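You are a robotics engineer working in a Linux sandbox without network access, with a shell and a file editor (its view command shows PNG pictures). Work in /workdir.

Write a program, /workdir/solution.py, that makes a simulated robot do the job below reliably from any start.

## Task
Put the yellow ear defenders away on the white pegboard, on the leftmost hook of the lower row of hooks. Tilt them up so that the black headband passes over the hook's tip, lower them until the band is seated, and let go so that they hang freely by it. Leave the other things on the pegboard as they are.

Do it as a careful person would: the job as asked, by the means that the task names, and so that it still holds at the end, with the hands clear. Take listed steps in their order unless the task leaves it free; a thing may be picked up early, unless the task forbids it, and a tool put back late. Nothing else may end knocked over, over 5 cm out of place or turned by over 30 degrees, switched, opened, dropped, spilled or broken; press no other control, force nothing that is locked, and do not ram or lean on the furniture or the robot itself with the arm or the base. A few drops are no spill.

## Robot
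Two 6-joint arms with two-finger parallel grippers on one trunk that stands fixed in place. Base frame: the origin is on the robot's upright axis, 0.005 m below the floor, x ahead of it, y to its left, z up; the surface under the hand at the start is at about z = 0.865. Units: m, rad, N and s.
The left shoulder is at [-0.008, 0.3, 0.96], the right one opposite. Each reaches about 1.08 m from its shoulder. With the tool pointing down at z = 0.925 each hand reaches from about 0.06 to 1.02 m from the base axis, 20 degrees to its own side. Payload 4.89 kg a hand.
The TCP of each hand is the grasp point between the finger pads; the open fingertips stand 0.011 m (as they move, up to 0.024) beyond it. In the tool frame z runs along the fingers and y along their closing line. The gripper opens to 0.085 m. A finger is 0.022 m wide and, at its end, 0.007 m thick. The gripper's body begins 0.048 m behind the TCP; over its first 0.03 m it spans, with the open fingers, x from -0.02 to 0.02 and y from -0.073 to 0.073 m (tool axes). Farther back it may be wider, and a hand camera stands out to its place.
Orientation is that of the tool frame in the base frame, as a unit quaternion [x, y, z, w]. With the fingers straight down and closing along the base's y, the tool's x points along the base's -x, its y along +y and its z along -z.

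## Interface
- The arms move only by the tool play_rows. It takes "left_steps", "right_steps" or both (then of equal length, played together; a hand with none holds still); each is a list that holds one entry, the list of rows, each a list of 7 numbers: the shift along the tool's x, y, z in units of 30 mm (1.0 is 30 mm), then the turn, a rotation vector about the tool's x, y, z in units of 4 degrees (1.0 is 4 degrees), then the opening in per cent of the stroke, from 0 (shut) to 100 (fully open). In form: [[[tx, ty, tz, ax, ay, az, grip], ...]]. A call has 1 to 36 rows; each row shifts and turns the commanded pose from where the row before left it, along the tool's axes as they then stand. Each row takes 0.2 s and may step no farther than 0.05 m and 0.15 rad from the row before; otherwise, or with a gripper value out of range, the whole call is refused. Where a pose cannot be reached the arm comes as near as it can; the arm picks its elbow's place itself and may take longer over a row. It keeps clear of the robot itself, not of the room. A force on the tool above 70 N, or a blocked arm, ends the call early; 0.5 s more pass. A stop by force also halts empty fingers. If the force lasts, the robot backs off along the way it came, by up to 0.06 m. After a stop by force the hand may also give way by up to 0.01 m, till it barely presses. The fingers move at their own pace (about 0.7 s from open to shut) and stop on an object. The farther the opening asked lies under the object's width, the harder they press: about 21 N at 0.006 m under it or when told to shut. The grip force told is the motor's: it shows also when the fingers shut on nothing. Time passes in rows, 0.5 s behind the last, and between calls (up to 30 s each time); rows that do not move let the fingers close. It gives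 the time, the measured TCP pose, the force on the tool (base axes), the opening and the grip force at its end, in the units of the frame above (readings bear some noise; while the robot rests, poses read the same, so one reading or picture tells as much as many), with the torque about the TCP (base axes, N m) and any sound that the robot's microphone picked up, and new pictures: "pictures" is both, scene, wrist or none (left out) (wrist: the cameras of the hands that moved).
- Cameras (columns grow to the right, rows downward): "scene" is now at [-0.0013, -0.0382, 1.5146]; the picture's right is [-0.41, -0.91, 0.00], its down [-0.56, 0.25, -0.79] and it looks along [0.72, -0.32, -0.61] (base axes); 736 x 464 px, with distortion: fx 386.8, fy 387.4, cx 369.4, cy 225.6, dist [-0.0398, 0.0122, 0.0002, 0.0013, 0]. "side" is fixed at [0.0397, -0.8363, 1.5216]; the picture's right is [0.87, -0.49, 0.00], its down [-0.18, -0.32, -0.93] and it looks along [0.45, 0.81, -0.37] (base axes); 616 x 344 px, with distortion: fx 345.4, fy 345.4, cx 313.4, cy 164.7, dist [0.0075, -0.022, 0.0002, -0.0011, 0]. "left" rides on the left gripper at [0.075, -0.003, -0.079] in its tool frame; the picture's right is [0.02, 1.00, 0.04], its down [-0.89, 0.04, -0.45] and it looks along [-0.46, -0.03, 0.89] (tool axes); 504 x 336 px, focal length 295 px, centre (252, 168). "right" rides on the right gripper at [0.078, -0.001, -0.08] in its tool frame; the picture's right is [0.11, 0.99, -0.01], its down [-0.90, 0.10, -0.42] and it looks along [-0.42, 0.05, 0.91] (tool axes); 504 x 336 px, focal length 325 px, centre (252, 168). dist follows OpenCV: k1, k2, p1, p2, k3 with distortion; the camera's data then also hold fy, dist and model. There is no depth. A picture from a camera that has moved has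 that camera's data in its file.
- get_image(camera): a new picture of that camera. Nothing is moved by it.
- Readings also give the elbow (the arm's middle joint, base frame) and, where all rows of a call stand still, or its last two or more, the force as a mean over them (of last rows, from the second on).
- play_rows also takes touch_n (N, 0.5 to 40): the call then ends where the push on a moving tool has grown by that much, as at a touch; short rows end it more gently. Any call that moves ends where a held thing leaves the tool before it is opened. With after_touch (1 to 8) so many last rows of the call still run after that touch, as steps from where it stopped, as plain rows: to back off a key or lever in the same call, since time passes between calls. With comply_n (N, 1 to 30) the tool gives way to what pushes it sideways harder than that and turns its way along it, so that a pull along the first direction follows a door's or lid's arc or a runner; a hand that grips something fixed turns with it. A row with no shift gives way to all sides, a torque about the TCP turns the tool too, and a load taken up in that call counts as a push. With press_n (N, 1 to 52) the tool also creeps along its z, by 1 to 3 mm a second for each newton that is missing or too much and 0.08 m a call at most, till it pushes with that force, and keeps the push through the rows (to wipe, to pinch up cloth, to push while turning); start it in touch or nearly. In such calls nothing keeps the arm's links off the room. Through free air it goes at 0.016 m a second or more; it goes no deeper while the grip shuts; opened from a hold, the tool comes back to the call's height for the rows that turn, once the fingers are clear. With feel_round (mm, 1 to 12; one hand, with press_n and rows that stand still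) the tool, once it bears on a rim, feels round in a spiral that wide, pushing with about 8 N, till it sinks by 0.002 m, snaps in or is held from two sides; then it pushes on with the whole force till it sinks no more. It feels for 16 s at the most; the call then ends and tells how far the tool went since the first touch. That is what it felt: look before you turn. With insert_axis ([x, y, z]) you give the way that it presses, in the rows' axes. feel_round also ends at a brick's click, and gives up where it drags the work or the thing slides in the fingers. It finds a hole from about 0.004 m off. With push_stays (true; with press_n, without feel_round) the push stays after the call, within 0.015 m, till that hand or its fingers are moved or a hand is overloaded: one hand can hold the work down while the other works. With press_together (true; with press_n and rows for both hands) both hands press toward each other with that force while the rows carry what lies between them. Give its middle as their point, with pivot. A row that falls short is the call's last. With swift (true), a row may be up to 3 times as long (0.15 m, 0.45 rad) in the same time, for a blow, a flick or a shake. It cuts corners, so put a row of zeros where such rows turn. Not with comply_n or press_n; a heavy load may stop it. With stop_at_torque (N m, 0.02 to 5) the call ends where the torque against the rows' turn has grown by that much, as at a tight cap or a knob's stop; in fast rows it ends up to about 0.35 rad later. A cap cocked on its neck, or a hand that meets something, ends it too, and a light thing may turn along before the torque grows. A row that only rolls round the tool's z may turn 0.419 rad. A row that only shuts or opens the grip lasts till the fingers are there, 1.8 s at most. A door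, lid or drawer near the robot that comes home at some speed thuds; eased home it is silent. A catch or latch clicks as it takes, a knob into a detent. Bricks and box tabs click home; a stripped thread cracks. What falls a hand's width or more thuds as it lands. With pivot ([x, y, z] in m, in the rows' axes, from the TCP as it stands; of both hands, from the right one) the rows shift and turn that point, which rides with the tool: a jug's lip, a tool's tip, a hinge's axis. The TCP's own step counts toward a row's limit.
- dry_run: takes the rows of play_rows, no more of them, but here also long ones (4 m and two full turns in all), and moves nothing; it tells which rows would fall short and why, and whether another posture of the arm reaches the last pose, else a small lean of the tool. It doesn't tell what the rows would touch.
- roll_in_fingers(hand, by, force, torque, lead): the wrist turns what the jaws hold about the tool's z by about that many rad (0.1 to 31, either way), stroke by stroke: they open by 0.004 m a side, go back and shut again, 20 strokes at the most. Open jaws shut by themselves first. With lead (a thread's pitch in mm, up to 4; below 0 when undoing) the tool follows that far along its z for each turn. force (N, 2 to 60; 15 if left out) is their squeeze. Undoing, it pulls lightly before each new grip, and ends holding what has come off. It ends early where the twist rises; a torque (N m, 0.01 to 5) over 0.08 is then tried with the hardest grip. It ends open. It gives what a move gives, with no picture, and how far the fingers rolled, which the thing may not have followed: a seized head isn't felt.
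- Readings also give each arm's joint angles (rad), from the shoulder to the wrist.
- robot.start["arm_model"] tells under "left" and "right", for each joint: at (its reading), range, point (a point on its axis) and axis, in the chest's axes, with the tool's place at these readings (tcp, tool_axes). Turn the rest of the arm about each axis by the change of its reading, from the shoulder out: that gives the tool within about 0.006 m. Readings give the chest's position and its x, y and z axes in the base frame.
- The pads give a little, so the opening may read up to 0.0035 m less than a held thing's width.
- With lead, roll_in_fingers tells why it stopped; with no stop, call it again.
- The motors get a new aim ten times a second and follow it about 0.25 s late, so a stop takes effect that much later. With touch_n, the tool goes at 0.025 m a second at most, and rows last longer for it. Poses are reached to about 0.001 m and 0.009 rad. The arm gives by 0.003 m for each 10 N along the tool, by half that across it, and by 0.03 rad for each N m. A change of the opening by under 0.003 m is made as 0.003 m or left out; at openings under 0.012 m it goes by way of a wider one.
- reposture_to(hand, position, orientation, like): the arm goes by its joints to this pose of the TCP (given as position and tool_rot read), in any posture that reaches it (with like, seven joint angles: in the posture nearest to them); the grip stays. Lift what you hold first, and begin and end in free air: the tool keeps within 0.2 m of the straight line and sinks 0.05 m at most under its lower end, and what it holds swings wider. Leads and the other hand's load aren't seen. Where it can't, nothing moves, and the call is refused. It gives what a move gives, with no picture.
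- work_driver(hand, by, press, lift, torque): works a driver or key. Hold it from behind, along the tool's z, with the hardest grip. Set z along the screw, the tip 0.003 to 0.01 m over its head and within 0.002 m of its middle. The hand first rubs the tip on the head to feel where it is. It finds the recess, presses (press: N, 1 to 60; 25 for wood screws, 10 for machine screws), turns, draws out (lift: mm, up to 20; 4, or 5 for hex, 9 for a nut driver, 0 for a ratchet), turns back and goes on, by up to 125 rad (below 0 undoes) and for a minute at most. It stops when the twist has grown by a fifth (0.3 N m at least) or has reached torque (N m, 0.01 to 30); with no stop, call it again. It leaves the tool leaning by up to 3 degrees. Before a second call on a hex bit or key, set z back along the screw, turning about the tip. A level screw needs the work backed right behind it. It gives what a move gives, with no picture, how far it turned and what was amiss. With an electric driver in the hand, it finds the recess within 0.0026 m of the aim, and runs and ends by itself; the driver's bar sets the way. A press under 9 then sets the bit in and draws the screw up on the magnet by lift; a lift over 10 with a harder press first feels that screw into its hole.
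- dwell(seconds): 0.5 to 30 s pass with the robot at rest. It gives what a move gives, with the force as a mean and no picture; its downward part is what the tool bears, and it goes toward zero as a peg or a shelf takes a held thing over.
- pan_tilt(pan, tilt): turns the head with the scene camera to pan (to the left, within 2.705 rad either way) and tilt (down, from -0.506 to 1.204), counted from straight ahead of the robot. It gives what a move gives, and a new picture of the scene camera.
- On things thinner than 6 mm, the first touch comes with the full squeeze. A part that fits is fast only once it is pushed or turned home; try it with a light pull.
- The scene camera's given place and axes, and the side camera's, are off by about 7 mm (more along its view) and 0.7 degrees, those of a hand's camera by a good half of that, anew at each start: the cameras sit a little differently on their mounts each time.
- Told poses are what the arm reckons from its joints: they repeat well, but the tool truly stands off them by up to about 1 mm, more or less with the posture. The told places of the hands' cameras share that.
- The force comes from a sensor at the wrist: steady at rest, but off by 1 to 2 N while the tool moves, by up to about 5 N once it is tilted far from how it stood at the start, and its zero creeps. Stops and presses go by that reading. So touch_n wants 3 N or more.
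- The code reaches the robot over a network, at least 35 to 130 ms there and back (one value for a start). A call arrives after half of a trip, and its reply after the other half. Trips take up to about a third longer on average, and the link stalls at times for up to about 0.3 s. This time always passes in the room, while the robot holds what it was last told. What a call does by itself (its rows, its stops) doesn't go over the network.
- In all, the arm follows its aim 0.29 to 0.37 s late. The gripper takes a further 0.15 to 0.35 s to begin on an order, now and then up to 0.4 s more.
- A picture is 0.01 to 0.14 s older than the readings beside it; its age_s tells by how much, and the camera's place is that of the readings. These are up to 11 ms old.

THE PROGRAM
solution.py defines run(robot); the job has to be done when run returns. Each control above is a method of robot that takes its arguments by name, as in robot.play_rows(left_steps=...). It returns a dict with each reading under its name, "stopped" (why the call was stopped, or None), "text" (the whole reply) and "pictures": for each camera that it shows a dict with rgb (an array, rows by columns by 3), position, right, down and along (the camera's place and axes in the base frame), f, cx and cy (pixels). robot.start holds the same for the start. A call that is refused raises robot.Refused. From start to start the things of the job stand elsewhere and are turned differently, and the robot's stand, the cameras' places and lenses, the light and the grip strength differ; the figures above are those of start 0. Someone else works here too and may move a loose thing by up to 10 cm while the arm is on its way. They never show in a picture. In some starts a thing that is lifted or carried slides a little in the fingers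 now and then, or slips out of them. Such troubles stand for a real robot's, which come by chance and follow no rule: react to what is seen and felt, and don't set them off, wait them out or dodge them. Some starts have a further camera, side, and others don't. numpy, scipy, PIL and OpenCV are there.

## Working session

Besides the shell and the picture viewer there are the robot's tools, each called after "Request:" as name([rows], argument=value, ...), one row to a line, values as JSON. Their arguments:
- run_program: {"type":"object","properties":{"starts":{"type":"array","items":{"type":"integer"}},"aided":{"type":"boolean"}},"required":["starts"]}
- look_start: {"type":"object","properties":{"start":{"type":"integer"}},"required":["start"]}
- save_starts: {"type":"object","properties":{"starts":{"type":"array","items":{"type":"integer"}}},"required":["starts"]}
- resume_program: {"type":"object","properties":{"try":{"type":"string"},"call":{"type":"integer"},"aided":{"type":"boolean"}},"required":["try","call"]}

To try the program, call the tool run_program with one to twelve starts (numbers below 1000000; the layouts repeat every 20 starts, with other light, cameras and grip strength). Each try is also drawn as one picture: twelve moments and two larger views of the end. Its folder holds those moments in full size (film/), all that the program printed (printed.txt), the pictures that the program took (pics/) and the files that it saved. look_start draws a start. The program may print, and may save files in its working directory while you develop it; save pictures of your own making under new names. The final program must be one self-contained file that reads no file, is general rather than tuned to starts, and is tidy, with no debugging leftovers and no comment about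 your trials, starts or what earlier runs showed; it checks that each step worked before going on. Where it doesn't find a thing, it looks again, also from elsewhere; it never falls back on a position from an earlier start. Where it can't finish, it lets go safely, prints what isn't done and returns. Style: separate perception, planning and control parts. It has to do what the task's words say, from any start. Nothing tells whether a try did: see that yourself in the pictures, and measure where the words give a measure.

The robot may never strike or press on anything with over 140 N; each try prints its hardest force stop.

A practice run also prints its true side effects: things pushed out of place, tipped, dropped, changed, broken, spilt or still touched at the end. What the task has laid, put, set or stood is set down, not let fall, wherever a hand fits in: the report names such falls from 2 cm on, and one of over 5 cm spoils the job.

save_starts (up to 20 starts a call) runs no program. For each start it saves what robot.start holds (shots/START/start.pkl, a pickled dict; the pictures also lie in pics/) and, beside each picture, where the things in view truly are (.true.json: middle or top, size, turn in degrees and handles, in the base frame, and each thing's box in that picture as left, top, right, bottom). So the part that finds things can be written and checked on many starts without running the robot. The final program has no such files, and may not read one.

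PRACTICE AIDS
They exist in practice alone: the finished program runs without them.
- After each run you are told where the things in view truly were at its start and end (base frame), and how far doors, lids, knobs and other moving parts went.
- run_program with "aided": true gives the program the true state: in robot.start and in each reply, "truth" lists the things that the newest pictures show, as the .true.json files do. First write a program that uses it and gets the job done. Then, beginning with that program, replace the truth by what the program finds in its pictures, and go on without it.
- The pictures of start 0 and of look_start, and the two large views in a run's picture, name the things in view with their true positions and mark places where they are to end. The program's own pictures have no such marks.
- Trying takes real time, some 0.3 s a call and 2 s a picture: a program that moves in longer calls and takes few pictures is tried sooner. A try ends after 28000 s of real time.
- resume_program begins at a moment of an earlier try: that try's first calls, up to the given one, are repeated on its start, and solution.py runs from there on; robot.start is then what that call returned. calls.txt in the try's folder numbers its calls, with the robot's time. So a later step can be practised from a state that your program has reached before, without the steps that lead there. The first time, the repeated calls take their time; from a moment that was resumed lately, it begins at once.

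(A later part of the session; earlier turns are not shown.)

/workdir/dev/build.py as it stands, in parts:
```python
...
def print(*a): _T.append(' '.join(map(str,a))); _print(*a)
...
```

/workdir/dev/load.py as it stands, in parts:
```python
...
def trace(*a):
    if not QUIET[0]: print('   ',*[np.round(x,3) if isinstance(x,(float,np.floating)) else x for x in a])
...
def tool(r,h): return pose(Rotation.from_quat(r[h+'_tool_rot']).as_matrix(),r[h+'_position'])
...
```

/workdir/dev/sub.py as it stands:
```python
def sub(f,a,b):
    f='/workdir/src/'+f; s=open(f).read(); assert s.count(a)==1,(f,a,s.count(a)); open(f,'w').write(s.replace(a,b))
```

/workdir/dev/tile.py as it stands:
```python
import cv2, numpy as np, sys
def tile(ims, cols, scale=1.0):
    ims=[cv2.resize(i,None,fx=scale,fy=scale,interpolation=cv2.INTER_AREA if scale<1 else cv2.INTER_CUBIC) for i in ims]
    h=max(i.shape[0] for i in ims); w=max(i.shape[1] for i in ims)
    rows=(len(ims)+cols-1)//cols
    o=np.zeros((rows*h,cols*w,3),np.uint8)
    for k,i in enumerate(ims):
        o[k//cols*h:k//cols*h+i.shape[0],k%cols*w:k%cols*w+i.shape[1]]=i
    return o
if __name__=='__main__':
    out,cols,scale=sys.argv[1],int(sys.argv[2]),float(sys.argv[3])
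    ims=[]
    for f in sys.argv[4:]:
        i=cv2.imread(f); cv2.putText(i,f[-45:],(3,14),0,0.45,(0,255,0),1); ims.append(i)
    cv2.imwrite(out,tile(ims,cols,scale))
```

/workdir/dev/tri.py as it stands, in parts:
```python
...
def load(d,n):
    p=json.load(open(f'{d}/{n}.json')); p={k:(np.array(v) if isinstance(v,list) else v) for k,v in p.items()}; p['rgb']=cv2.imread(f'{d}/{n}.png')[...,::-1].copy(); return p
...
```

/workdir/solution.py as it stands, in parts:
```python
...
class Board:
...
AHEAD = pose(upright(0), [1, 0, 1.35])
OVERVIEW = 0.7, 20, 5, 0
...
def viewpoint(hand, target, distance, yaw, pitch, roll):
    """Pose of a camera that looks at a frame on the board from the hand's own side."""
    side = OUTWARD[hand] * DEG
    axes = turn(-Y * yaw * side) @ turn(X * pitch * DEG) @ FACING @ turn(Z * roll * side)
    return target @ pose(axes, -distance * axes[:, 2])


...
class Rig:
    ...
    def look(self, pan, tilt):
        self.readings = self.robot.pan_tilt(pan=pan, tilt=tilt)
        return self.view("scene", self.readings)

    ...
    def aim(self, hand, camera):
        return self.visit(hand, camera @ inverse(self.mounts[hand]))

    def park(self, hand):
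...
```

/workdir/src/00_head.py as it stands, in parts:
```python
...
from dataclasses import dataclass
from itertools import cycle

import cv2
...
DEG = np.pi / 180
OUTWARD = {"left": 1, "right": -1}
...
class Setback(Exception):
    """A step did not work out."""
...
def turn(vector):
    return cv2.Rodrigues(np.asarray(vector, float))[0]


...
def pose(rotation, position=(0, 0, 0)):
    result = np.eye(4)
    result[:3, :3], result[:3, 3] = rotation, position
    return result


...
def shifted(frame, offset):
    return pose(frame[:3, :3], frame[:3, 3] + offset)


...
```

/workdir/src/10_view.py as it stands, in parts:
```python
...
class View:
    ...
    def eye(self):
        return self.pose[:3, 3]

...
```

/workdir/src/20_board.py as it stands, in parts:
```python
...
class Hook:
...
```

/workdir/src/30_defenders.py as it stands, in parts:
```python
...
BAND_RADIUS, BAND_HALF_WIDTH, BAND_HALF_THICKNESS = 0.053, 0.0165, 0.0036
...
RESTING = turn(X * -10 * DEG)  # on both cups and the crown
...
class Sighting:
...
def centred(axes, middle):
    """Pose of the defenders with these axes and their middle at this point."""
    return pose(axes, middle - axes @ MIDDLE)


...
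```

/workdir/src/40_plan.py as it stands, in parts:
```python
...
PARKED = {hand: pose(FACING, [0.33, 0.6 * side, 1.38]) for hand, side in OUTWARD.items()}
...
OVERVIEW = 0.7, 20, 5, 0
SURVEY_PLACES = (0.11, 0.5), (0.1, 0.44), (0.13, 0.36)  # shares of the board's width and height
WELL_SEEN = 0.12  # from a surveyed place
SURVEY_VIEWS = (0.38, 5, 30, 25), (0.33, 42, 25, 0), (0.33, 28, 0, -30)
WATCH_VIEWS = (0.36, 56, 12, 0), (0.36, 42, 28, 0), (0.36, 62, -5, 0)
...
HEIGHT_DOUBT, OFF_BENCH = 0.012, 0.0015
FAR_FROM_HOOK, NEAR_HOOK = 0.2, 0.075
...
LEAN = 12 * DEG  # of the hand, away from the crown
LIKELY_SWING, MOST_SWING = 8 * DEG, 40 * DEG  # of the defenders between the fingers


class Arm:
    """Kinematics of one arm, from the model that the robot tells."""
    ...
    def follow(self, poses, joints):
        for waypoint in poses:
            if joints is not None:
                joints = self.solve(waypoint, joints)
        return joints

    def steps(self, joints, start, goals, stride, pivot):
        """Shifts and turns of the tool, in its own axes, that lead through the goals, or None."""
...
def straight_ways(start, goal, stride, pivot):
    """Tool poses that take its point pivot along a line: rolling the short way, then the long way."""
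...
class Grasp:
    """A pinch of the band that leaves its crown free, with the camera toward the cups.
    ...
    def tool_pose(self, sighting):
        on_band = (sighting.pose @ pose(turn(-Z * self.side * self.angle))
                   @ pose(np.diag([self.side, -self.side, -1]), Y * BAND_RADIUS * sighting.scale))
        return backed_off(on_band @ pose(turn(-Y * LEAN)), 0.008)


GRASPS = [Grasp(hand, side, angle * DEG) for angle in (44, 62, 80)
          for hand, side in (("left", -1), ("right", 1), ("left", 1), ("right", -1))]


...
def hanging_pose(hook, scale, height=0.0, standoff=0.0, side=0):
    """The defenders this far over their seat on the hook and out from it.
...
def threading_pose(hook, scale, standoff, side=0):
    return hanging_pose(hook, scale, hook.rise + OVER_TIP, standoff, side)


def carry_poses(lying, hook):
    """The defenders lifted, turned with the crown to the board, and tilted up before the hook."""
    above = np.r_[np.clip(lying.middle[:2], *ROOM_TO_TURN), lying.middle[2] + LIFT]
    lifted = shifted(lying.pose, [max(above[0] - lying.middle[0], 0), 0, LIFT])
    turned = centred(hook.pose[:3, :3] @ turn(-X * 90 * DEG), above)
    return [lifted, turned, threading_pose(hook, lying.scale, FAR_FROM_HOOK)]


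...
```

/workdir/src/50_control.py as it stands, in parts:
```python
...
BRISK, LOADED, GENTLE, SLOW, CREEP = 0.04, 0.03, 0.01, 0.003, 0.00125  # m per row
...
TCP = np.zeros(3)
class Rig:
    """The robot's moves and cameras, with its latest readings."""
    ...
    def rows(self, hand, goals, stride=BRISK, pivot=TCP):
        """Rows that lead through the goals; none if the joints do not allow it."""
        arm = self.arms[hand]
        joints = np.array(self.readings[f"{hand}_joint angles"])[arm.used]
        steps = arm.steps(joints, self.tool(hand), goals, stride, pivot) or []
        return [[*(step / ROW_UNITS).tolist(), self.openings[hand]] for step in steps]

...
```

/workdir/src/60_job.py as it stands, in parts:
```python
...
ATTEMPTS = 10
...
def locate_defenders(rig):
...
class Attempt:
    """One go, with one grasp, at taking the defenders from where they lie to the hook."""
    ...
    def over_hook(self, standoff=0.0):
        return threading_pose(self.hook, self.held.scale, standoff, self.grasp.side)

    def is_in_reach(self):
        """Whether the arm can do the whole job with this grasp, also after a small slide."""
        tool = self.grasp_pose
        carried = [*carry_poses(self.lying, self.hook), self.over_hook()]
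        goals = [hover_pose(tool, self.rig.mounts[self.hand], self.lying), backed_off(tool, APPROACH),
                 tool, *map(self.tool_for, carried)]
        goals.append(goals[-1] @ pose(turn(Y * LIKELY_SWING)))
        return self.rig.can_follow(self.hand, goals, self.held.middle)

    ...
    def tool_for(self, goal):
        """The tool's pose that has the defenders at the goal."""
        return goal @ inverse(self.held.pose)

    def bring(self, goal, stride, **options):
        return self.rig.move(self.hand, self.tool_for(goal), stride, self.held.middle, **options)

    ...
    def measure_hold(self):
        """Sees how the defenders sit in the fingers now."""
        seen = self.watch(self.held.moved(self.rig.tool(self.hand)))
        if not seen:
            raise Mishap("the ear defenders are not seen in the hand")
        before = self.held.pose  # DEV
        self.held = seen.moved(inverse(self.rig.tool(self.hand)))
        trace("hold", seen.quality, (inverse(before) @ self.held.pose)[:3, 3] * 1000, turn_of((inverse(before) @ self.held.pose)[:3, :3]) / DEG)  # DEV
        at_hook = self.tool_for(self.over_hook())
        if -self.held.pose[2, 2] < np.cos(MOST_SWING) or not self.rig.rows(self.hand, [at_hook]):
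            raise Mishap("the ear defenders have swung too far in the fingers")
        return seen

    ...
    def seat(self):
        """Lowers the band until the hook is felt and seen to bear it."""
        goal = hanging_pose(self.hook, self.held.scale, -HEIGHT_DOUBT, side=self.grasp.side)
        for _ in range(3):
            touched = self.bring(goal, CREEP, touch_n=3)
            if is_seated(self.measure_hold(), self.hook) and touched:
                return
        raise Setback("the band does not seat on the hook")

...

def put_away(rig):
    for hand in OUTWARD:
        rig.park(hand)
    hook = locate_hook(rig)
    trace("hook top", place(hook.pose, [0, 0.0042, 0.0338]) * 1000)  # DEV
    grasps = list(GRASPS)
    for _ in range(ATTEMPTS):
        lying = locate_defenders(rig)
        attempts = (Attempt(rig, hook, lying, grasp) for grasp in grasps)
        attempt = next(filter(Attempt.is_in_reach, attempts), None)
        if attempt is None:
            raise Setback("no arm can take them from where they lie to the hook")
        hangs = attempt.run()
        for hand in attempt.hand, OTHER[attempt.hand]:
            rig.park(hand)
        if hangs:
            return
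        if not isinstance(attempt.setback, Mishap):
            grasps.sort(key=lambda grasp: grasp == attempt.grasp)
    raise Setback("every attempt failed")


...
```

View /workdir/runs/024_start1066/film.png

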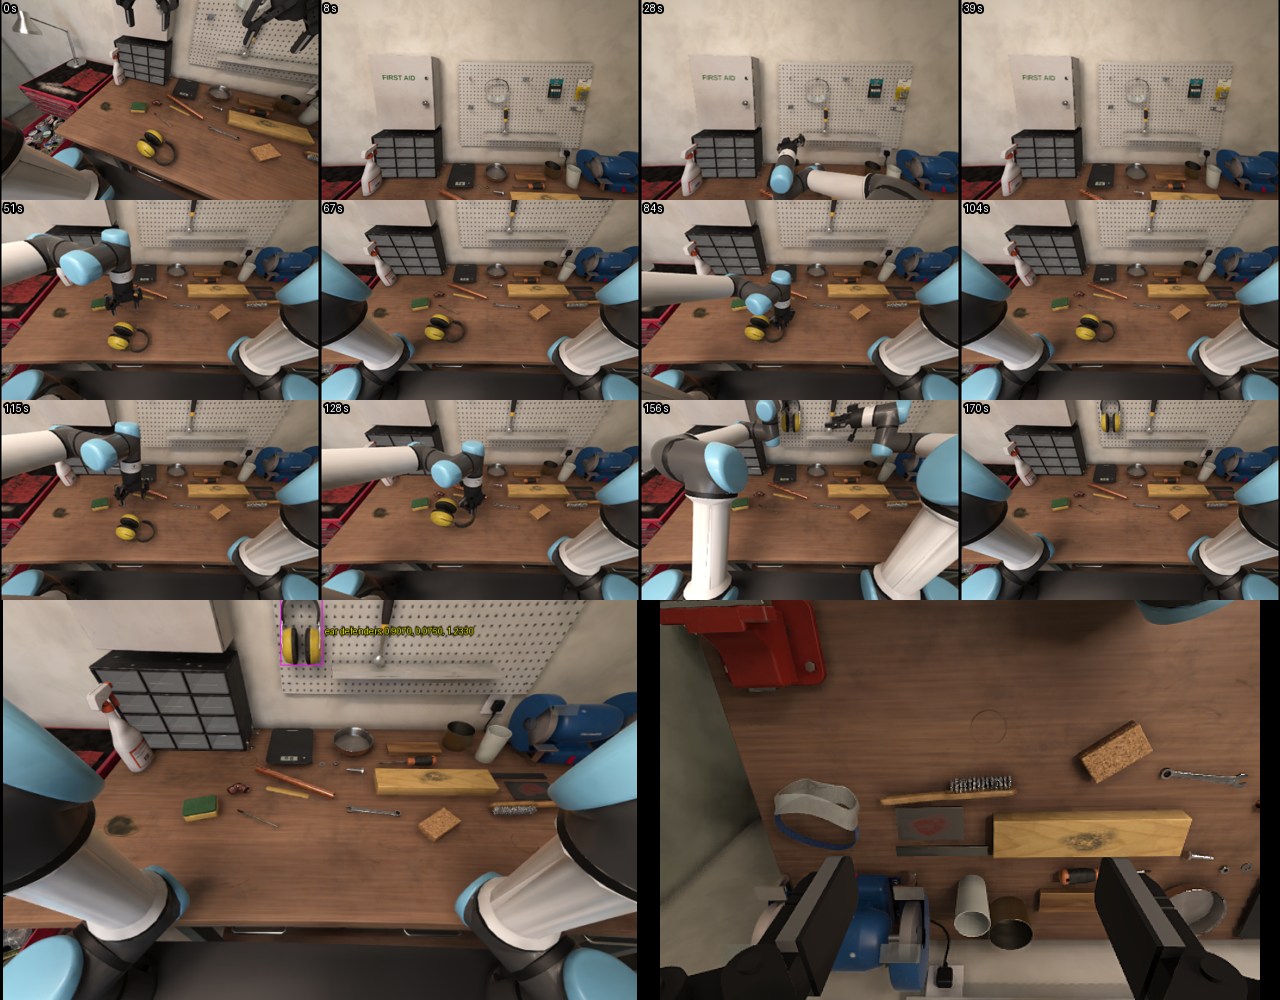

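```bash
cd /workdir && grep -v "^  \[\|^confirm\|^touch\|^found" runs/031_start41/trace.txt | cut -c1-130; grep -B3 -A3 "slipped out" runs/031_start41/trace.txt | cut -c1-190; grep -B12 -A8 "cannot reach" runs/031_start41/trace.txt | grep -v get_image | cut -c1-190; for s in 61 148; do grep "^survey\|^prongs\|^hook\|^calib" runs/031_start$s/trace.txt | cut -c1-150; done
```

```text
calibrate 0.065 0.16 25.339 [-0.2  0.  -0.1 -1.5  0.  -1.2  0.7  0.  -0.  -0.8 -0.1 -0.3 -0.   0.1  0.3]
survey [ -4.5   0.8 -12.3] [898.5 611.4]
prongs [(88.0, 285.0, 0.45), (67.0, 283.0, 0.37), (85.0, 303.0, 0.14), (175.0, 417.0, 0.12), (63.0, 300.0, 0.09), (181.0, 370.0, 0
hook 2 8.574 46.0 [ 0.  17.8 12.9]
hook top [ 997.4  -36.2 1321.4]
plan Grasp(hand='left', side=-1, angle=0.767944870877505)
Setback: the ear defenders are not where they were seen.
plan Grasp(hand='left', side=-1, angle=0.767944870877505)
lying [ 372.3 -176.5  891. ] 1.009 0.933
Setback: the ear defenders slipped out of the fingers.
plan Grasp(hand='left', side=-1, angle=0.767944870877505)
lying [ 282.7 -183.9  891.5] 1.007 0.817
hold 0.937 [-2.6 -0.9  3.8] [ 7.  -7.8  2.6]
Setback: the ear defenders have swung too far in the fingers.
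plan Grasp(hand='left', side=-1, angle=0.767944870877505)
lying [ 348.2 -184.   890.6] 1.009 0.899
hold 0.894 [-0.5  1.4 -0.4] [ 3.5 -2.8  2. ]
hold 0.913 [-2.6 -1.6  4.9] [ 0.9 -1.9  0. ]
Setback: the ear defenders have swung too far in the fingers.
plan Grasp(hand='left', side=-1, angle=0.767944870877505)
lying [ 349.2 -183.5  891. ] 1.006 0.893
hold 0.917 [-2.  -0.5  4.1] [ 4.1 -5.3  2.6]
Setback: the ear defenders have swung too far in the fingers.
plan Grasp(hand='left', side=-1, angle=0.767944870877505)
lying [ 343.  -187.2  891.2] 1.006 0.894
hold 0.934 [-0.3  1.2  0.2] [ 3.4 -3.6  2.5]
hold 0.937 [ 0.1 -0.   0.4] [ 0.3  0.  -0.1]
hold 0.915 [-0.3 -0.3 -0.6] [ 0.2  0.1 -0.2]
short left 0.052 0.009
short left 0.052 0.009
Setback: the left hand cannot reach [1.0, -0.01, 1.3].
plan Grasp(hand='right', side=1, angle=0.767944870877505)
lying [ 345.3 -191.9  890.9] 1.007 0.953
hold 0.949 [ 1.8  1.9 -0.1] [ 1.  -0.  -1.1]
hold 0.929 [-0.2 -0.3  1.7] [1.2 2.  0.3]
hold 0.924 [-0.1  0.   0.3] [0.2 0.1 0.2]
hold 0.914 [0.7 0.3 0.1] [-0.1  0.1 -0.1]
crown [-0.3 13.1 30.4] [-7.4 -0.  -0.2] 0.914
crown [ 0.2 11.4 31.5] [-3.5 -0.1 -2.3] 0.928
Done: the ear defenders hang by their band on the hook.
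  [51] play_rows 88.5 left 3 [0.3704, -0.2625, 0.8862] F[0.7, -0.4, 0.4] w0.0111 
  [52] play_rows 90.2 left 4 [0.37, -0.262, 1.0067] F[0.2, -0.7, -2.7] w0.0111 
  [53] play_rows 91.9 left 22 [0.4036, -0.2565, 1.0091] F[-0.3, -0.5, 0.2] w0.0 stopped in row 5 (left hand): the held thing left the tool; the comman
Setback: the ear defenders slipped out of the fingers.
  [54] dwell 94.0 {'seconds': 1.5}
  [55] play_rows 95.8 left 3 [0.4036, -0.2565, 1.0089] F[0.2, -0.4, -0.1] w0.024 
  [56] play_rows 97.8 left 6 [0.4071, -0.2597, 1.0686] F[0.5, 0.1, -0.5] w0.024 
hold 0.934 [-0.3  1.2  0.2] [ 3.4 -3.6  2.5]
  [177] play_rows 367.8 left 5 [0.9091, 0.0249, 1.3459] F[3.9, -0.1, -1.1] w0.0111 
hold 0.937 [ 0.1 -0.   0.4] [ 0.3  0.  -0.1]
  [180] play_rows 371.7 left 3 [0.9836, 0.017, 1.3476] F[3.5, -0.6, -0.8] w0.0111 
hold 0.915 [-0.3 -0.3 -0.6] [ 0.2  0.1 -0.2]
short left 0.052 0.009
short left 0.052 0.009
Setback: the left hand cannot reach [1.0, -0.01, 1.3].
  [183] dwell 374.0 {'seconds': 1.5}
  [184] dry 6 every row is in reach
  [185] play_rows 377.9 right 15 [0.3308, -0.6008, 1.3779] F[0.7, 0.6, 0.7] w0.0852 
  [186] play_rows 378.8 left 1 [0.9835, 0.0169, 1.3468] F[4.0, -0.1, -1.0] w0.0111 
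  [187] play_rows 387.4 left 21 [0.7827, 0.0233, 1.3486] F[4.2, 0.1, -1.0] w0.0111 
  [188] play_rows 391.7 left 18 [0.4311, -0.1625, 1.0204] F[0.5, 0.3, -1.7] w0.0111 
  [189] play_rows 396.3 left 20 [0.3659, -0.2719, 1.006] F[0.5, -0.9, -2.9] w0.0111 
  [190] play_rows 404.2 left 36 [0.3662, -0.2739, 0.9004] F[0.3, -0.7, -2.2] w0.0111 
calibrate 0.061 0.208 25.564 [ 0.1  0.   0.2 -0.4  0.6 -1.  -0.6  0.2  0.9 -1.  -0.9 -0.5  0.2  0.3 -0.2]
survey [0.1 6.2 3.1] [864.7 592.7]
prongs [(88.0, 286.0, 0.57), (178.0, 415.0, 0.46), (67.0, 286.0, 0.43), (76.0, 297.0, 0.1), (87.0, 303.0, 0.1), (105.0, 289.0, 0.05), (183.0, 375.0, 0
hook 2 9.261 44.0 [ 0. 17. 17.]
hook top [ 997.5  -37.2 1318.9]
calibrate 0.217 0.178 25.268 [ 0.1 -0.1 -0.1 -0.8  0.7 -1.1  0.6 -1.  -0.8  0.6 -0.4 -0.6  0.5  0.7 -0.7]
survey [5.5 1.6 7.9] [894.6 612.1]
prongs [(87.0, 283.0, 0.55), (66.0, 283.0, 0.41), (87.0, 301.0, 0.18), (181.0, 370.0, 0.06), (75.0, 292.0, 0.05)]
hook 2 9.819 44.0 [ 0. 17. 17.]
hook top [ 935.8   32.  1330.3]
```

```bash
cd /workdir/dev && cat > t16.py <<'E'
from load import *
B=pickle.load(open('after.pkl','rb')); done=set()
st=pickle.load(open('/workdir/shots/100/start.pkl','rb'))
arms={h:Arm(st,h) for h in OUTWARD}
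for b in B:
    n=int(b[0].split('/')[3].split('start')[1])%20
    if n in done: continue
    done.add(n); hook=Hook(*b[1]); out=[]
    for g in GRASPS[:4]:
        arm=arms[g.hand]; j0=np.array(st[g.hand+'_joint angles'])[arm.used]
        T=lambda p:g.tool_pose(Sighting(p))
        pre=[PARKED[g.hand],T(threading_pose(hook,1,FAR_FROM_HOOK))]
        over,seat=T(threading_pose(hook,1,0,g.side)),T(hanging_pose(hook,1,-HEIGHT_DOUBT,side=g.side))
        def ok(sw): return arm.steps(j0,tool(st,g.hand),pre+[x@pose(turn(Y*sw*DEG)) for x in(over,seat)],0.11,TCP) is not None
        r=[sw for sw in range(-10,45,5) if ok(sw)]
        out.append(f"{g.hand[0]}{g.side:+d}:"+(f"{min(r)}..{max(r)}" if r else '-'))
    print(n,(hook.pose[:2,3]*1000).round(),*out)
E
python t16.py
```

```text
1 [1032.  -40.] l-1:- r+1:-10..10 l+1:- r-1:-
2 [968.  37.] l-1:-10..35 r+1:-10..25 l+1:10..40 r-1:-
3 [972.  86.] l-1:-10..40 r+1:-10..15 l+1:0..40 r-1:-
5 [997. 224.] l-1:-10..40 r+1:- l+1:-10..40 r-1:-
6 [953.  75.] l-1:-10..40 r+1:-10..20 l+1:-10..40 r-1:-
7 [1005.  100.] l-1:-10..40 r+1:- l+1:-5..40 r-1:-
10 [961.  -5.] l-1:-10..35 r+1:-10..35 l+1:10..40 r-1:10..40
11 [974. 151.] l-1:-10..40 r+1:- l+1:-10..40 r-1:-
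12 [975.  39.] l-1:-10..35 r+1:-10..25 l+1:5..40 r-1:-
13 [956. -16.] l-1:-10..35 r+1:-10..35 l+1:10..40 r-1:10..40
14 [972. -40.] l-1:-10..25 r+1:-10..35 l+1:- r-1:10..40
15 [975. -69.] l-1:-10..20 r+1:-10..35 l+1:- r-1:5..40
16 [982.  41.] l-1:-10..35 r+1:-10..25 l+1:15..40 r-1:-
17 [964.  55.] l-1:-10..40 r+1:-10..25 l+1:0..40 r-1:-
18 [961.  86.] l-1:-10..40 r+1:-10..15 l+1:-5..40 r-1:-
19 [968.  49.] l-1:-10..40 r+1:-10..20 l+1:0..40 r-1:-
0 [951.  16.] l-1:-10..40 r+1:-10..35 l+1:5..40 r-1:15..40
4 [1002.  179.] l-1:-10..40 r+1:- l+1:-5..40 r-1:-
8 [970.  32.] l-1:-10..35 r+1:-10..25 l+1:10..40 r-1:-
9 [1008.   32.] l-1:-10..25 r+1:-10..15 l+1:- r-1:-
```

```bash
cd /workdir/dev && cat > t17.py <<'E'
from load import *
B=pickle.load(open('after.pkl','rb')); done=set()
st=pickle.load(open('/workdir/shots/100/start.pkl','rb'))
arms={h:Arm(st,h) for h in OUTWARD}
for b in B:
    n=int(b[0].split('/')[3].split('start')[1])%20
    if n in done or n not in (1,9,5): continue
    done.add(n); hook0=Hook(*b[1])
    for g in GRASPS[:2]:
        out=[]
        arm=arms[g.hand]; j0=np.array(st[g.hand+'_joint angles'])[arm.used]
        for yaw,lean,roll in (0,0,0),(10,0,0),(-10,0,0),(0,10,0),(0,0,15),(0,0,-15),(10,10,0),(0,10,15),(0,10,-15):
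            def T(p):
                c=p@pose(np.eye(3),Y*BAND_RADIUS)@pose(turn(Y*yaw*DEG*g.side)@turn(-X*lean*DEG))@pose(np.eye(3),-Y*BAND_RADIUS)@pose(turn(Z*roll*DEG*g.side))
                return g.tool_pose(Sighting(c))
            def ok(dx):
                hook=Hook(shifted(hook0.pose,X*dx/1000),hook0.length,hook0.rise)
                return arm.steps(j0,tool(st,g.hand),[PARKED[g.hand],T(threading_pose(hook,1,FAR_FROM_HOOK)),T(threading_pose(hook,1,0,g.side)),T(hanging_pose(hook,1,-HEIGHT_DOUBT,side=g.side))],0.11,TCP) is not None
            lo,hi=-100,150
            while hi-lo>2:
                m=(lo+hi)/2; lo,hi=(m,hi) if ok(m) else (lo,m)
            out.append(f"{yaw},{lean},{roll}:{lo:.0f}")
        print(n,g.hand,*out)
E
python t17.py
```

```text
1 left 0,0,0:-4 10,0,0:-6 -10,0,0:-14 0,10,0:-2 0,0,15:-10 0,0,-15:2 10,10,0:-4 0,10,15:-14 0,10,-15:7
1 right 0,0,0:21 10,0,0:29 -10,0,0:2 0,10,0:23 0,0,15:15 0,0,-15:25 10,10,0:29 0,10,15:11 0,10,-15:31
5 left 0,0,0:117 10,0,0:109 -10,0,0:113 0,10,0:117 0,0,15:111 0,0,-15:121 10,10,0:111 0,10,15:107 0,10,-15:127
5 right 0,0,0:-100 10,0,0:-92 -10,0,0:-100 0,10,0:-100 0,0,15:-100 0,0,-15:-100 10,10,0:-90 0,10,15:-100 0,10,-15:-98
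9 left 0,0,0:48 10,0,0:52 -10,0,0:33 0,10,0:50 0,0,15:43 0,0,-15:52 10,10,0:54 0,10,15:39 0,10,-15:58
9 right 0,0,0:23 10,0,0:25 -10,0,0:9 0,10,0:25 0,0,15:17 0,0,-15:27 10,10,0:27 0,10,15:13 0,10,-15:35
```

```bash
cd /workdir/dev && python - <<'E'
from sub import sub
sub('00_head.py','from itertools import cycle\n','from itertools import cycle, product\n')
sub('40_plan.py','''SURVEY_PLACES = (0.11, 0.5), (0.1, 0.44), (0.13, 0.36)  # shares of the board's width and height
WELL_SEEN = 0.12  # from a surveyed place
''','''SURVEY_PLACES = (0.11, 0.5), (0.1, 0.45), (0.13, 0.4)  # shares of the board's width and height
WELL_SEEN = 0.09  # from a surveyed place
''')
sub('40_plan.py','''LIKELY_SWING, MOST_SWING = 8 * DEG, 40 * DEG  # of the defenders between the fingers
''','''MOST_SWING = 40 * DEG  # of the defenders between the fingers
SWING_MARGINS = 20 * DEG, 8 * DEG, 0
''')
sub('40_plan.py','''GRASPS = [Grasp(hand, side, angle * DEG) for angle in (44, 62, 80)
          for hand, side in (("left", -1), ("right", 1), ("left", 1), ("right", -1))]
''','''def ranked_grasps(failed):
    """Grasps, each with a swing that the arm should be able to make up for; the best first."""
    choices = [(Grasp(hand, crossed * OUTWARD[hand], angle * DEG), swing)
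               for angle, crossed, swing, hand in product((44, 62, 80), (-1, 1), SWING_MARGINS, OUTWARD)]
    return sorted(choices, key=lambda choice: failed.count(choice[0]))
''')
sub('60_job.py','''    def is_in_reach(self):
        """Whether the arm can do the whole job with this grasp, also after a small slide."""
        tool = self.grasp_pose
        carried = [*carry_poses(self.lying, self.hook), self.over_hook()]
''','''    def past_seat(self):
        return hanging_pose(self.hook, self.held.scale, -HEIGHT_DOUBT, side=self.grasp.side)

    def is_in_reach(self, swing):
        """Whether the arm can do the whole job with this grasp, also after such a swing."""
        tool = self.grasp_pose
        carried = [*carry_poses(self.lying, self.hook), self.over_hook(), self.past_seat()]
''')
sub('60_job.py','turn(Y * LIKELY_SWING)','turn(Y * swing)')
sub('60_job.py','''        at_hook = self.tool_for(self.over_hook())
        if -self.held.pose[2, 2] < np.cos(MOST_SWING) or not self.rig.rows(self.hand, [at_hook]):
''','''        onto_hook = self.tool_for(self.over_hook()), self.tool_for(self.past_seat())
        if -self.held.pose[2, 2] < np.cos(MOST_SWING) or not self.rig.rows(self.hand, onto_hook):
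''')
sub('60_job.py','''        goal = hanging_pose(self.hook, self.held.scale, -HEIGHT_DOUBT, side=self.grasp.side)
        for _ in range(3):
            touched = self.bring(goal, CREEP, touch_n=3)
''','''        goal = self.past_seat()
        for _ in range(3):
            touched = self.bring(goal, CREEP, touch_n=3)
''')
sub('60_job.py','''def put_away(rig):
''','''def choose_attempt(rig, hook, lying, failed):
    for grasp, swing in ranked_grasps(failed):
        attempt = Attempt(rig, hook, lying, grasp)
        if attempt.is_in_reach(swing):
            trace("margin", swing / DEG)  # DEV
            return attempt
    raise Setback("no arm can take them from where they lie to the hook")


def put_away(rig):
''')
sub('60_job.py','''    grasps = list(GRASPS)
    for _ in range(ATTEMPTS):
        lying = locate_defenders(rig)
        attempts = (Attempt(rig, hook, lying, grasp) for grasp in grasps)
        attempt = next(filter(Attempt.is_in_reach, attempts), None)
        if attempt is None:
            raise Setback("no arm can take them from where they lie to the hook")
''','''    failed = []
    for _ in range(ATTEMPTS):
        attempt = choose_attempt(rig, hook, locate_defenders(rig), failed)
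''')
sub('60_job.py','''            grasps.sort(key=lambda grasp: grasp == attempt.grasp)
''','''            failed.append(attempt.grasp)
''')
E
cat > t18.py <<'E'
from load import *
import load, collections
from multiprocessing import Pool
B=pickle.load(open('after.pkl','rb')); H={}
for b in B: H.setdefault(int(b[0].split('/')[3].split('start')[1])%20,b[1])
class R:
    Refused=RuntimeError
    def __init__(s,st): s.start=st
    def dry_run(s,**k): return {'text':''}
def one(n):
    T=[]; load.trace=lambda *a:T.append(a)
    st=pickle.load(open(f'/workdir/shots/{100+n}/start.pkl','rb'))
    tr=json.load(open(f'/workdir/shots/{100+n}/pics/000_scene.true.json'))
    tr=tr if isinstance(tr,list) else tr['things']
    E=[t for t in tr if 'defenders' in t['name']][0]
    rig=Rig(R(st)); rd=dict(st)
    for h in OUTWARD:
        a=rig.arms[h]; j=np.array(st[h+'_joint angles']); j[a.used]=a.follow(next(straight_ways(rig.tool(h),PARKED[h],.05,TCP)),j[a.used])
        rd[h+'_joint angles']=j; rd[h+'_position']=PARKED[h][:3,3]; rd[h+'_tool_rot']=[0,1,0,0]
    rig.readings=rd; rng=np.random.default_rng(n); c=collections.Counter(); t=time.time()
    for k in range(14):
        m=np.array(E['middle'])+[*rng.uniform(-.07,.07,2),-.01]; m[0]=max(m[0],.28)
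        ly=Sighting(centred(turn(Z*rng.uniform(0,7))@RESTING,m))
        try: a=choose_attempt(rig,Hook(*H[n]),ly,[]); c[f'{a.hand[0]}{a.grasp.side:+d}/{a.grasp.angle/DEG:.0f}/{T[-1][1]:.0f}']+=1
        except Setback: c['none']+=1
    return n,dict(c),round((time.time()-t)/14,2)
if __name__=='__main__':
    with Pool(2) as p:
        for r in p.map(one,range(20)): print(*r)
E
OMP_NUM_THREADS=1 OPENBLAS_NUM_THREADS=1 python t18.py
```

```text
multiprocessing.pool.RemoteTraceback: 
"""
Traceback (most recent call last):
  File "/workdir/dev/t18.py", line 22, in one
    m=np.array(E['middle'])+[*rng.uniform(-.07,.07,2),-.01]; m[0]=max(m[0],.28)
               ~^^^^^^^^^^
KeyError: 'middle'
"""

The above exception was the direct cause of the following exception:

Traceback (most recent call last):
  File "/workdir/dev/t18.py", line 29, in <module>
    for r in p.map(one,range(20)): print(*r)
             ~~~~~^^^^^^^^^^^^^^^
KeyError: 'middle'
```

```bash
cd /workdir/dev && python -c "
import json;t=json.load(open('/workdir/shots/100/pics/000_scene.true.json'));t=t if isinstance(t,list) else t['things'];print([x for x in t if 'defenders' in x['name']][0])"; sed -i "s/E\['middle'\]/next(E[k] for k in E if k.startswith(('cent','pos','mid','at')))/" t18.py && OMP_NUM_THREADS=1 OPENBLAS_NUM_THREADS=1 python t18.py 2>&1 | tail -22
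```

```text
{'name': 'ear defenders', 'centre': [0.392, -0.265, 0.906], 'size': [0.126, 0.191, 0.082], 'yaw': -14.0, 'tilt': 0, 'foot_top_z': [0.865, 0.947], 'handles': [[0.414, -0.178, 0.882]], 'box': [362, 302, 456, 368]}
0 {'l-1/44/20': 14} 0.02
1 {'r+1/44/8': 14} 0.11
2 {'l-1/44/20': 14} 0.02
3 {'l-1/44/20': 14} 0.02
4 {'l-1/44/20': 13, 'l+1/44/20': 1} 0.02
5 {'l-1/44/20': 13, 'l+1/44/20': 1} 0.03
6 {'l-1/44/20': 13, 'r+1/44/20': 1} 0.02
7 {'l-1/44/20': 12, 'l+1/44/20': 2} 0.03
8 {'l-1/44/20': 14} 0.02
9 {'l-1/44/20': 14} 0.02
10 {'l-1/44/20': 13, 'r+1/44/20': 1} 0.02
11 {'l-1/44/20': 12, 'l+1/44/20': 2} 0.03
12 {'r+1/62/20': 1, 'l-1/44/20': 12, 'r+1/44/20': 1} 0.04
13 {'l-1/44/20': 14} 0.02
14 {'l-1/44/20': 7, 'r+1/44/20': 7} 0.03
15 {'l-1/44/20': 13, 'l-1/62/20': 1} 0.04
16 {'l-1/44/20': 14} 0.02
17 {'l-1/44/20': 14} 0.02
18 {'l-1/44/20': 13, 'l+1/44/20': 1} 0.02
19 {'l+1/44/20': 1, 'l-1/44/20': 13} 0.02
```

```bash
cd /workdir && grep -l "hand='left', side=1\|hand='right', side=-1" runs/*/trace.txt | tr '\n' ' '; python dev/build.py && cat >> solution.py <<'E'
def wall_views(rig):
    view = rig.look(0, 0.2)
    if np.mean(view.rgb.min(axis=2) > 250) > 0.3:
        yield view
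    elif rig.aim("right", viewpoint("right", AHEAD, *OVERVIEW)):
        view = rig.view("right"); rig.park("right"); yield view
_rg=ranked_grasps
def ranked_grasps(failed):
    return sorted(_rg(failed),key=lambda c:(failed.count(c[0]),c[0].angle,c[0].side!=OUTWARD[c[0].hand]))
E
python -c "import solution"
```

```text
runs/012_start0/trace.txt runs/012_start2/trace.txt 
```

Request:
run_program(starts=[61,44,51,178])

```text
start 61: the program ran to its end; ended at 32 s after 22 calls; force stops 0; side effects: none; picture: runs/032_start61/film.png
truly, at the start (base frame, m): ear defenders middle [0.349, -0.094, 0.9], turned 153.0 degrees; bottom left pegboard hook top [0.998, -0.035, 1.32], turned -97.0 degrees
truly, at the end (base frame, m): ear defenders middle [0.349, -0.094, 0.9], turned 153.0 degrees; bottom left pegboard hook top [0.998, -0.035, 1.32], turned -97.0 degrees
truly, parts that move: parts scale tare button slides from 0 (shut) to 2 (open) mm: -0 at the start, -0 to -0 on the way, -0 at the end
Looking again: the hand cameras do not show the pegboard's holes.
Not done: the ear defenders are not put away, because the hook was not found.

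start 44: the program ran to its end; ended at 106 s after 70 calls; force stops 0; side effects: none; picture: runs/032_start44/film.png
truly, at the start (base frame, m): ear defenders middle [0.362, -0.062, 0.906], turned -2.0 degrees; bottom left pegboard hook top [0.969, 0.177, 1.327], turned -85.0 degrees
truly, at the end (base frame, m): ear defenders middle [0.957, 0.178, 1.243], turned -85.0 degrees; bottom left pegboard hook top [0.969, 0.177, 1.327], turned -85.0 degrees
truly, parts that move: parts scale tare button slides from 0 (shut) to 2 (open) mm: -0 at the start, -0 to -0 on the way, -0 at the end; top right small parts cabinet drawer slides from 0 (shut) to 125 (open) mm: 0 at the start, 0 to 0 on the way, 0 at the end; second right small parts cabinet drawer slides from 0 (shut) to 125 (open) mm: 0 at the start, 0 to 0 on the way, 0 at the end; first aid cabinet door turns from 0 (shut) to 105 (open) degrees: 0 at the start, 0 to 0 on the way, 0 at the end; top middle small parts cabinet drawer slides from 0 (shut) to 125 (open) mm: 0 at the start, 0 to 0 on the way, 0 at the end; third right small parts cabinet drawer slides from 0 (shut) to 125 (open) mm: 0 at the start, 0 to 0 on the way, 0 at the end; second middle small parts cabinet drawer slides from 0 (shut) to 125 (open) mm: 0 at the start, 0 to 0 on the way, 0 at the end; bottom right small parts cabinet drawer slides from 0 (shut) to 125 (open) mm: 0 at the start, 0 to 0 on the way, 0 at the end
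Done: the ear defenders hang by their band on the hook.

start 51: the program ran to its end; ended at 103 s after 70 calls; force stops 0; side effects: none; picture: runs/032_start51/film.png
truly, at the start (base frame, m): ear defenders middle [0.302, 0.103, 0.893], turned -117.0 degrees; bottom left pegboard hook top [0.94, 0.149, 1.314], turned -84.0 degrees
truly, at the end (base frame, m): ear defenders middle [0.928, 0.149, 1.23], turned -84.0 degrees; bottom left pegboard hook top [0.94, 0.149, 1.314], turned -84.0 degrees
truly, parts that move: parts scale tare button slides from 0 (shut) to 2 (open) mm: -0 at the start, -0 to -0 on the way, -0 at the end; top right small parts cabinet drawer slides from 0 (shut) to 125 (open) mm: 0 at the start, 0 to 0 on the way, 0 at the end; second right small parts cabinet drawer slides from 0 (shut) to 125 (open) mm: 0 at the start, 0 to 0 on the way, 0 at the end; third right small parts cabinet drawer slides from 0 (shut) to 125 (open) mm: 0 at the start, 0 to 0 on the way, 0 at the end; first aid cabinet door turns from 0 (shut) to 105 (open) degrees: 0 at the start, 0 to 0 on the way, 0 at the end; top middle small parts cabinet drawer slides from 0 (shut) to 125 (open) mm: 0 at the start, 0 to 0 on the way, 0 at the end; second middle small parts cabinet drawer slides from 0 (shut) to 125 (open) mm: 0 at the start, 0 to 0 on the way, 0 at the end; bottom right small parts cabinet drawer slides from 0 (shut) to 125 (open) mm: 0 at the start, 0 to 0 on the way, 0 at the end
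Done: the ear defenders hang by their band on the hook.

start 178: the program ran to its end; ended at 122 s after 71 calls; force stops 0; side effects: none; picture: runs/032_start178/film.png
truly, at the start (base frame, m): ear defenders middle [0.312, -0.15, 0.892], turned 34.0 degrees; bottom left pegboard hook top [0.928, 0.087, 1.313], turned -89.0 degrees
truly, at the end (base frame, m): ear defenders middle [0.916, 0.088, 1.229], turned -89.0 degrees; bottom left pegboard hook top [0.928, 0.087, 1.313], turned -89.0 degrees
truly, parts that move: parts scale tare button slides from 0 (shut) to 2 (open) mm: -0 at the start, -0 to -0 on the way, -0 at the end; top right small parts cabinet drawer slides from 0 (shut) to 125 (open) mm: 0 at the start, 0 to 0 on the way, 0 at the end; second right small parts cabinet drawer slides from 0 (shut) to 125 (open) mm: 0 at the start, 0 to 0 on the way, 0 at the end; first aid cabinet door turns from 0 (shut) to 105 (open) degrees: 0 at the start, 0 to 0 on the way, 0 at the end; top middle small parts cabinet drawer slides from 0 (shut) to 125 (open) mm: 0 at the start, 0 to 0 on the way, 0 at the end; third right small parts cabinet drawer slides from 0 (shut) to 125 (open) mm: 0 at the start, 0 to 0 on the way, 0 at the end; second middle small parts cabinet drawer slides from 0 (shut) to 125 (open) mm: 0 at the start, 0 to 0 on the way, 0 at the end; bottom right small parts cabinet drawer slides from 0 (shut) to 125 (open) mm: 0 at the start, 0 to 0 on the way, 0 at the end
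Done: the ear defenders hang by their band on the hook.
```

```bash
cd /workdir && python dev/build.py final; for d in $(ls -d runs/* | tail -4); do echo == $d; grep -v "^  \[\|^confirm\|^touch\|^found\|^lying\|^prongs\|^calib" $d/trace.txt | cut -c1-110; done
```

```text
== runs/032_start178
survey [ 2.2 -0.6 -5.3] [613.5 613.6]
hook 2 10.108 46.0 [ 0.  19.4 14.1]
hook top [ 927.5   86.4 1310.9]
margin 20.0
plan Grasp(hand='left', side=1, angle=0.767944870877505)
hold 0.831 [ 1.1 -0.3  1.4] [ 2.  -0.1 -0.2]
hold 0.874 [-0.2 -0.   0.1] [ 0.7 -0.1 -0.2]
hold 0.912 [ 0.4 -0.3  0. ] [0.2 0.  0.2]
hold 0.897 [-0.   0.5  0.3] [-0.1  0.  -0. ]
crown [-0.1 12.6 31.7] [-7.9  0.1 -0.1] 0.897
crown [ 0.6 11.5 30.2] [-5.   0.2 -1. ] 0.942
Done: the ear defenders hang by their band on the hook.
== runs/032_start44
survey [-4.1 -3.8  8.7] [746.6 612.6]
hook 2 8.433 46.0 [ 0.  17.8 12.9]
hook top [ 968.9  176.5 1328.3]
margin 20.0
plan Grasp(hand='left', side=-1, angle=0.767944870877505)
hold 0.928 [-0.3  1.7  0.5] [ 0.4 -0.2  2.4]
hold 0.939 [-0.1 -0.3 -0.3] [-0.   0.  -0.1]
hold 0.958 [-0.2  0.4  0.4] [ 0.5  0.1 -0.1]
hold 0.9 [0.4 0.1 0. ] [-0.1  0.   0. ]
crown [ 0.4 11.6 30.2] [-7.3  0.2  0. ] 0.9
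crown [ 1.4 10.4 30.7] [-4.2 -0.4 -2.9] 0.95
Done: the ear defenders hang by their band on the hook.
== runs/032_start51
survey [-0.6 -1.7  2.1] [715.4 586.8]
hook 2 9.255 46.0 [ 0.  18.6 13.5]
hook top [ 940.3  148.1 1313.5]
margin 20.0
plan Grasp(hand='left', side=1, angle=0.767944870877505)
hold 0.901 [2.2 0.3 0.6] [4.4 4.2 1.3]
hold 0.898 [-0.1 -0.3 -0.7] [ 0.5 -0.  -0. ]
hold 0.917 [0.4 0.2 1. ] [ 0.3 -0.3  0.2]
hold 0.929 [-0.1  0.5  0.3] [-0.1  0.  -0.3]
crown [ 0.  12.3 32.3] [-7.3 -0.2 -0.1] 0.929
crown [-0.4 11.5 29.8] [-5.2  0.8 -0.9] 0.938
Done: the ear defenders hang by their band on the hook.
== runs/032_start61
no visit left [ 744.  -310.6 1225.8]
no visit left [ 825.3 -202.5 1365.9]
short left 0.009 0.011
Looking again: the hand cameras do not show the pegboard's holes.
Not done: the ear defenders are not put away, because the hook was not found.
```

```bash
cd /workdir && python dev/build.py && cat >> solution.py <<'E'
_fb=find_board
def find_board(view):
    b=_fb(view); cut=np.array([8*0.0254,0])
    return Board(b.pose@pose(np.eye(3),[*cut,0]),b.size-cut)
E
python -c "import solution"
```

```text
(no output)
```

Request:
run_program(starts=[63])

```text
start 63: the program ran to its end; ended at 128 s after 87 calls; force stops 0; side effects: none; picture: runs/033_start63/film.png
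truly, at the start (base frame, m): ear defenders middle [0.374, 0.004, 0.906], turned -145.0 degrees; bottom left pegboard hook top [0.937, 0.083, 1.327], turned -86.0 degrees
truly, at the end (base frame, m): ear defenders middle [0.925, 0.083, 1.244], turned -86.0 degrees; bottom left pegboard hook top [0.937, 0.083, 1.327], turned -86.0 degrees
truly, parts that move: parts scale tare button slides from 0 (shut) to 2 (open) mm: -0 at the start, -0 to -0 on the way, -0 at the end; top right small parts cabinet drawer slides from 0 (shut) to 125 (open) mm: 0 at the start, 0 to 0 on the way, 0 at the end; second right small parts cabinet drawer slides from 0 (shut) to 125 (open) mm: 0 at the start, 0 to 0 on the way, 0 at the end; first aid cabinet door turns from 0 (shut) to 105 (open) degrees: 0 at the start, 0 to 0 on the way, 0 at the end; top middle small parts cabinet drawer slides from 0 (shut) to 125 (open) mm: 0 at the start, 0 to 0 on the way, 0 at the end; third right small parts cabinet drawer slides from 0 (shut) to 125 (open) mm: 0 at the start, 0 to 0 on the way, 0 at the end; second middle small parts cabinet drawer slides from 0 (shut) to 125 (open) mm: 0 at the start, 0 to 0 on the way, 0 at the end; bottom right small parts cabinet drawer slides from 0 (shut) to 125 (open) mm: 0 at the start, 0 to 0 on the way, 0 at the end
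Done: the ear defenders hang by their band on the hook.
```

```bash
cd /workdir && grep "^survey\|^hook\|^no visit" $(ls -d runs/* | tail -1)/trace.txt; python dev/build.py final && python -c "import solution" && cp solution.py dev/final_v2.py; awk 'length>106 {print FNR": "length}' solution.py; grep -c "trace\|DEV\|GRASPS\|LIKELY\|_fb" solution.py; python - <<'E'
import ast,re,collections,builtins
s=open('/workdir/solution.py').read(); t=ast.parse(s); names=set(); used=set()
for n in ast.walk(t):
    if isinstance(n,(ast.FunctionDef,ast.ClassDef)): names.add(n.name)
    if isinstance(n,ast.Name): (names if isinstance(n.ctx,ast.Store) else used).add(n.id)
    if isinstance(n,ast.arg): names.add(n.arg)
    if isinstance(n,ast.alias): names.add(n.asname or n.name)
    if isinstance(n,ast.ExceptHandler) and n.name: names.add(n.name)
c=collections.Counter(re.findall(r'\w+',s))
print('unused',[n for n in names if c[n]<2],'undefined',used-names-set(dir(builtins)))
E
```

```text
survey [-177.    -0.8    8.1] [886.7 613.9]
survey [3.7 1.5 0.6] [886.7 613.9]
hook 2 10.069 44.0 [ 0.  17.7 17.7]
hook top [ 938.1   81.9 1327.4]
0
unused [] undefined set()
```

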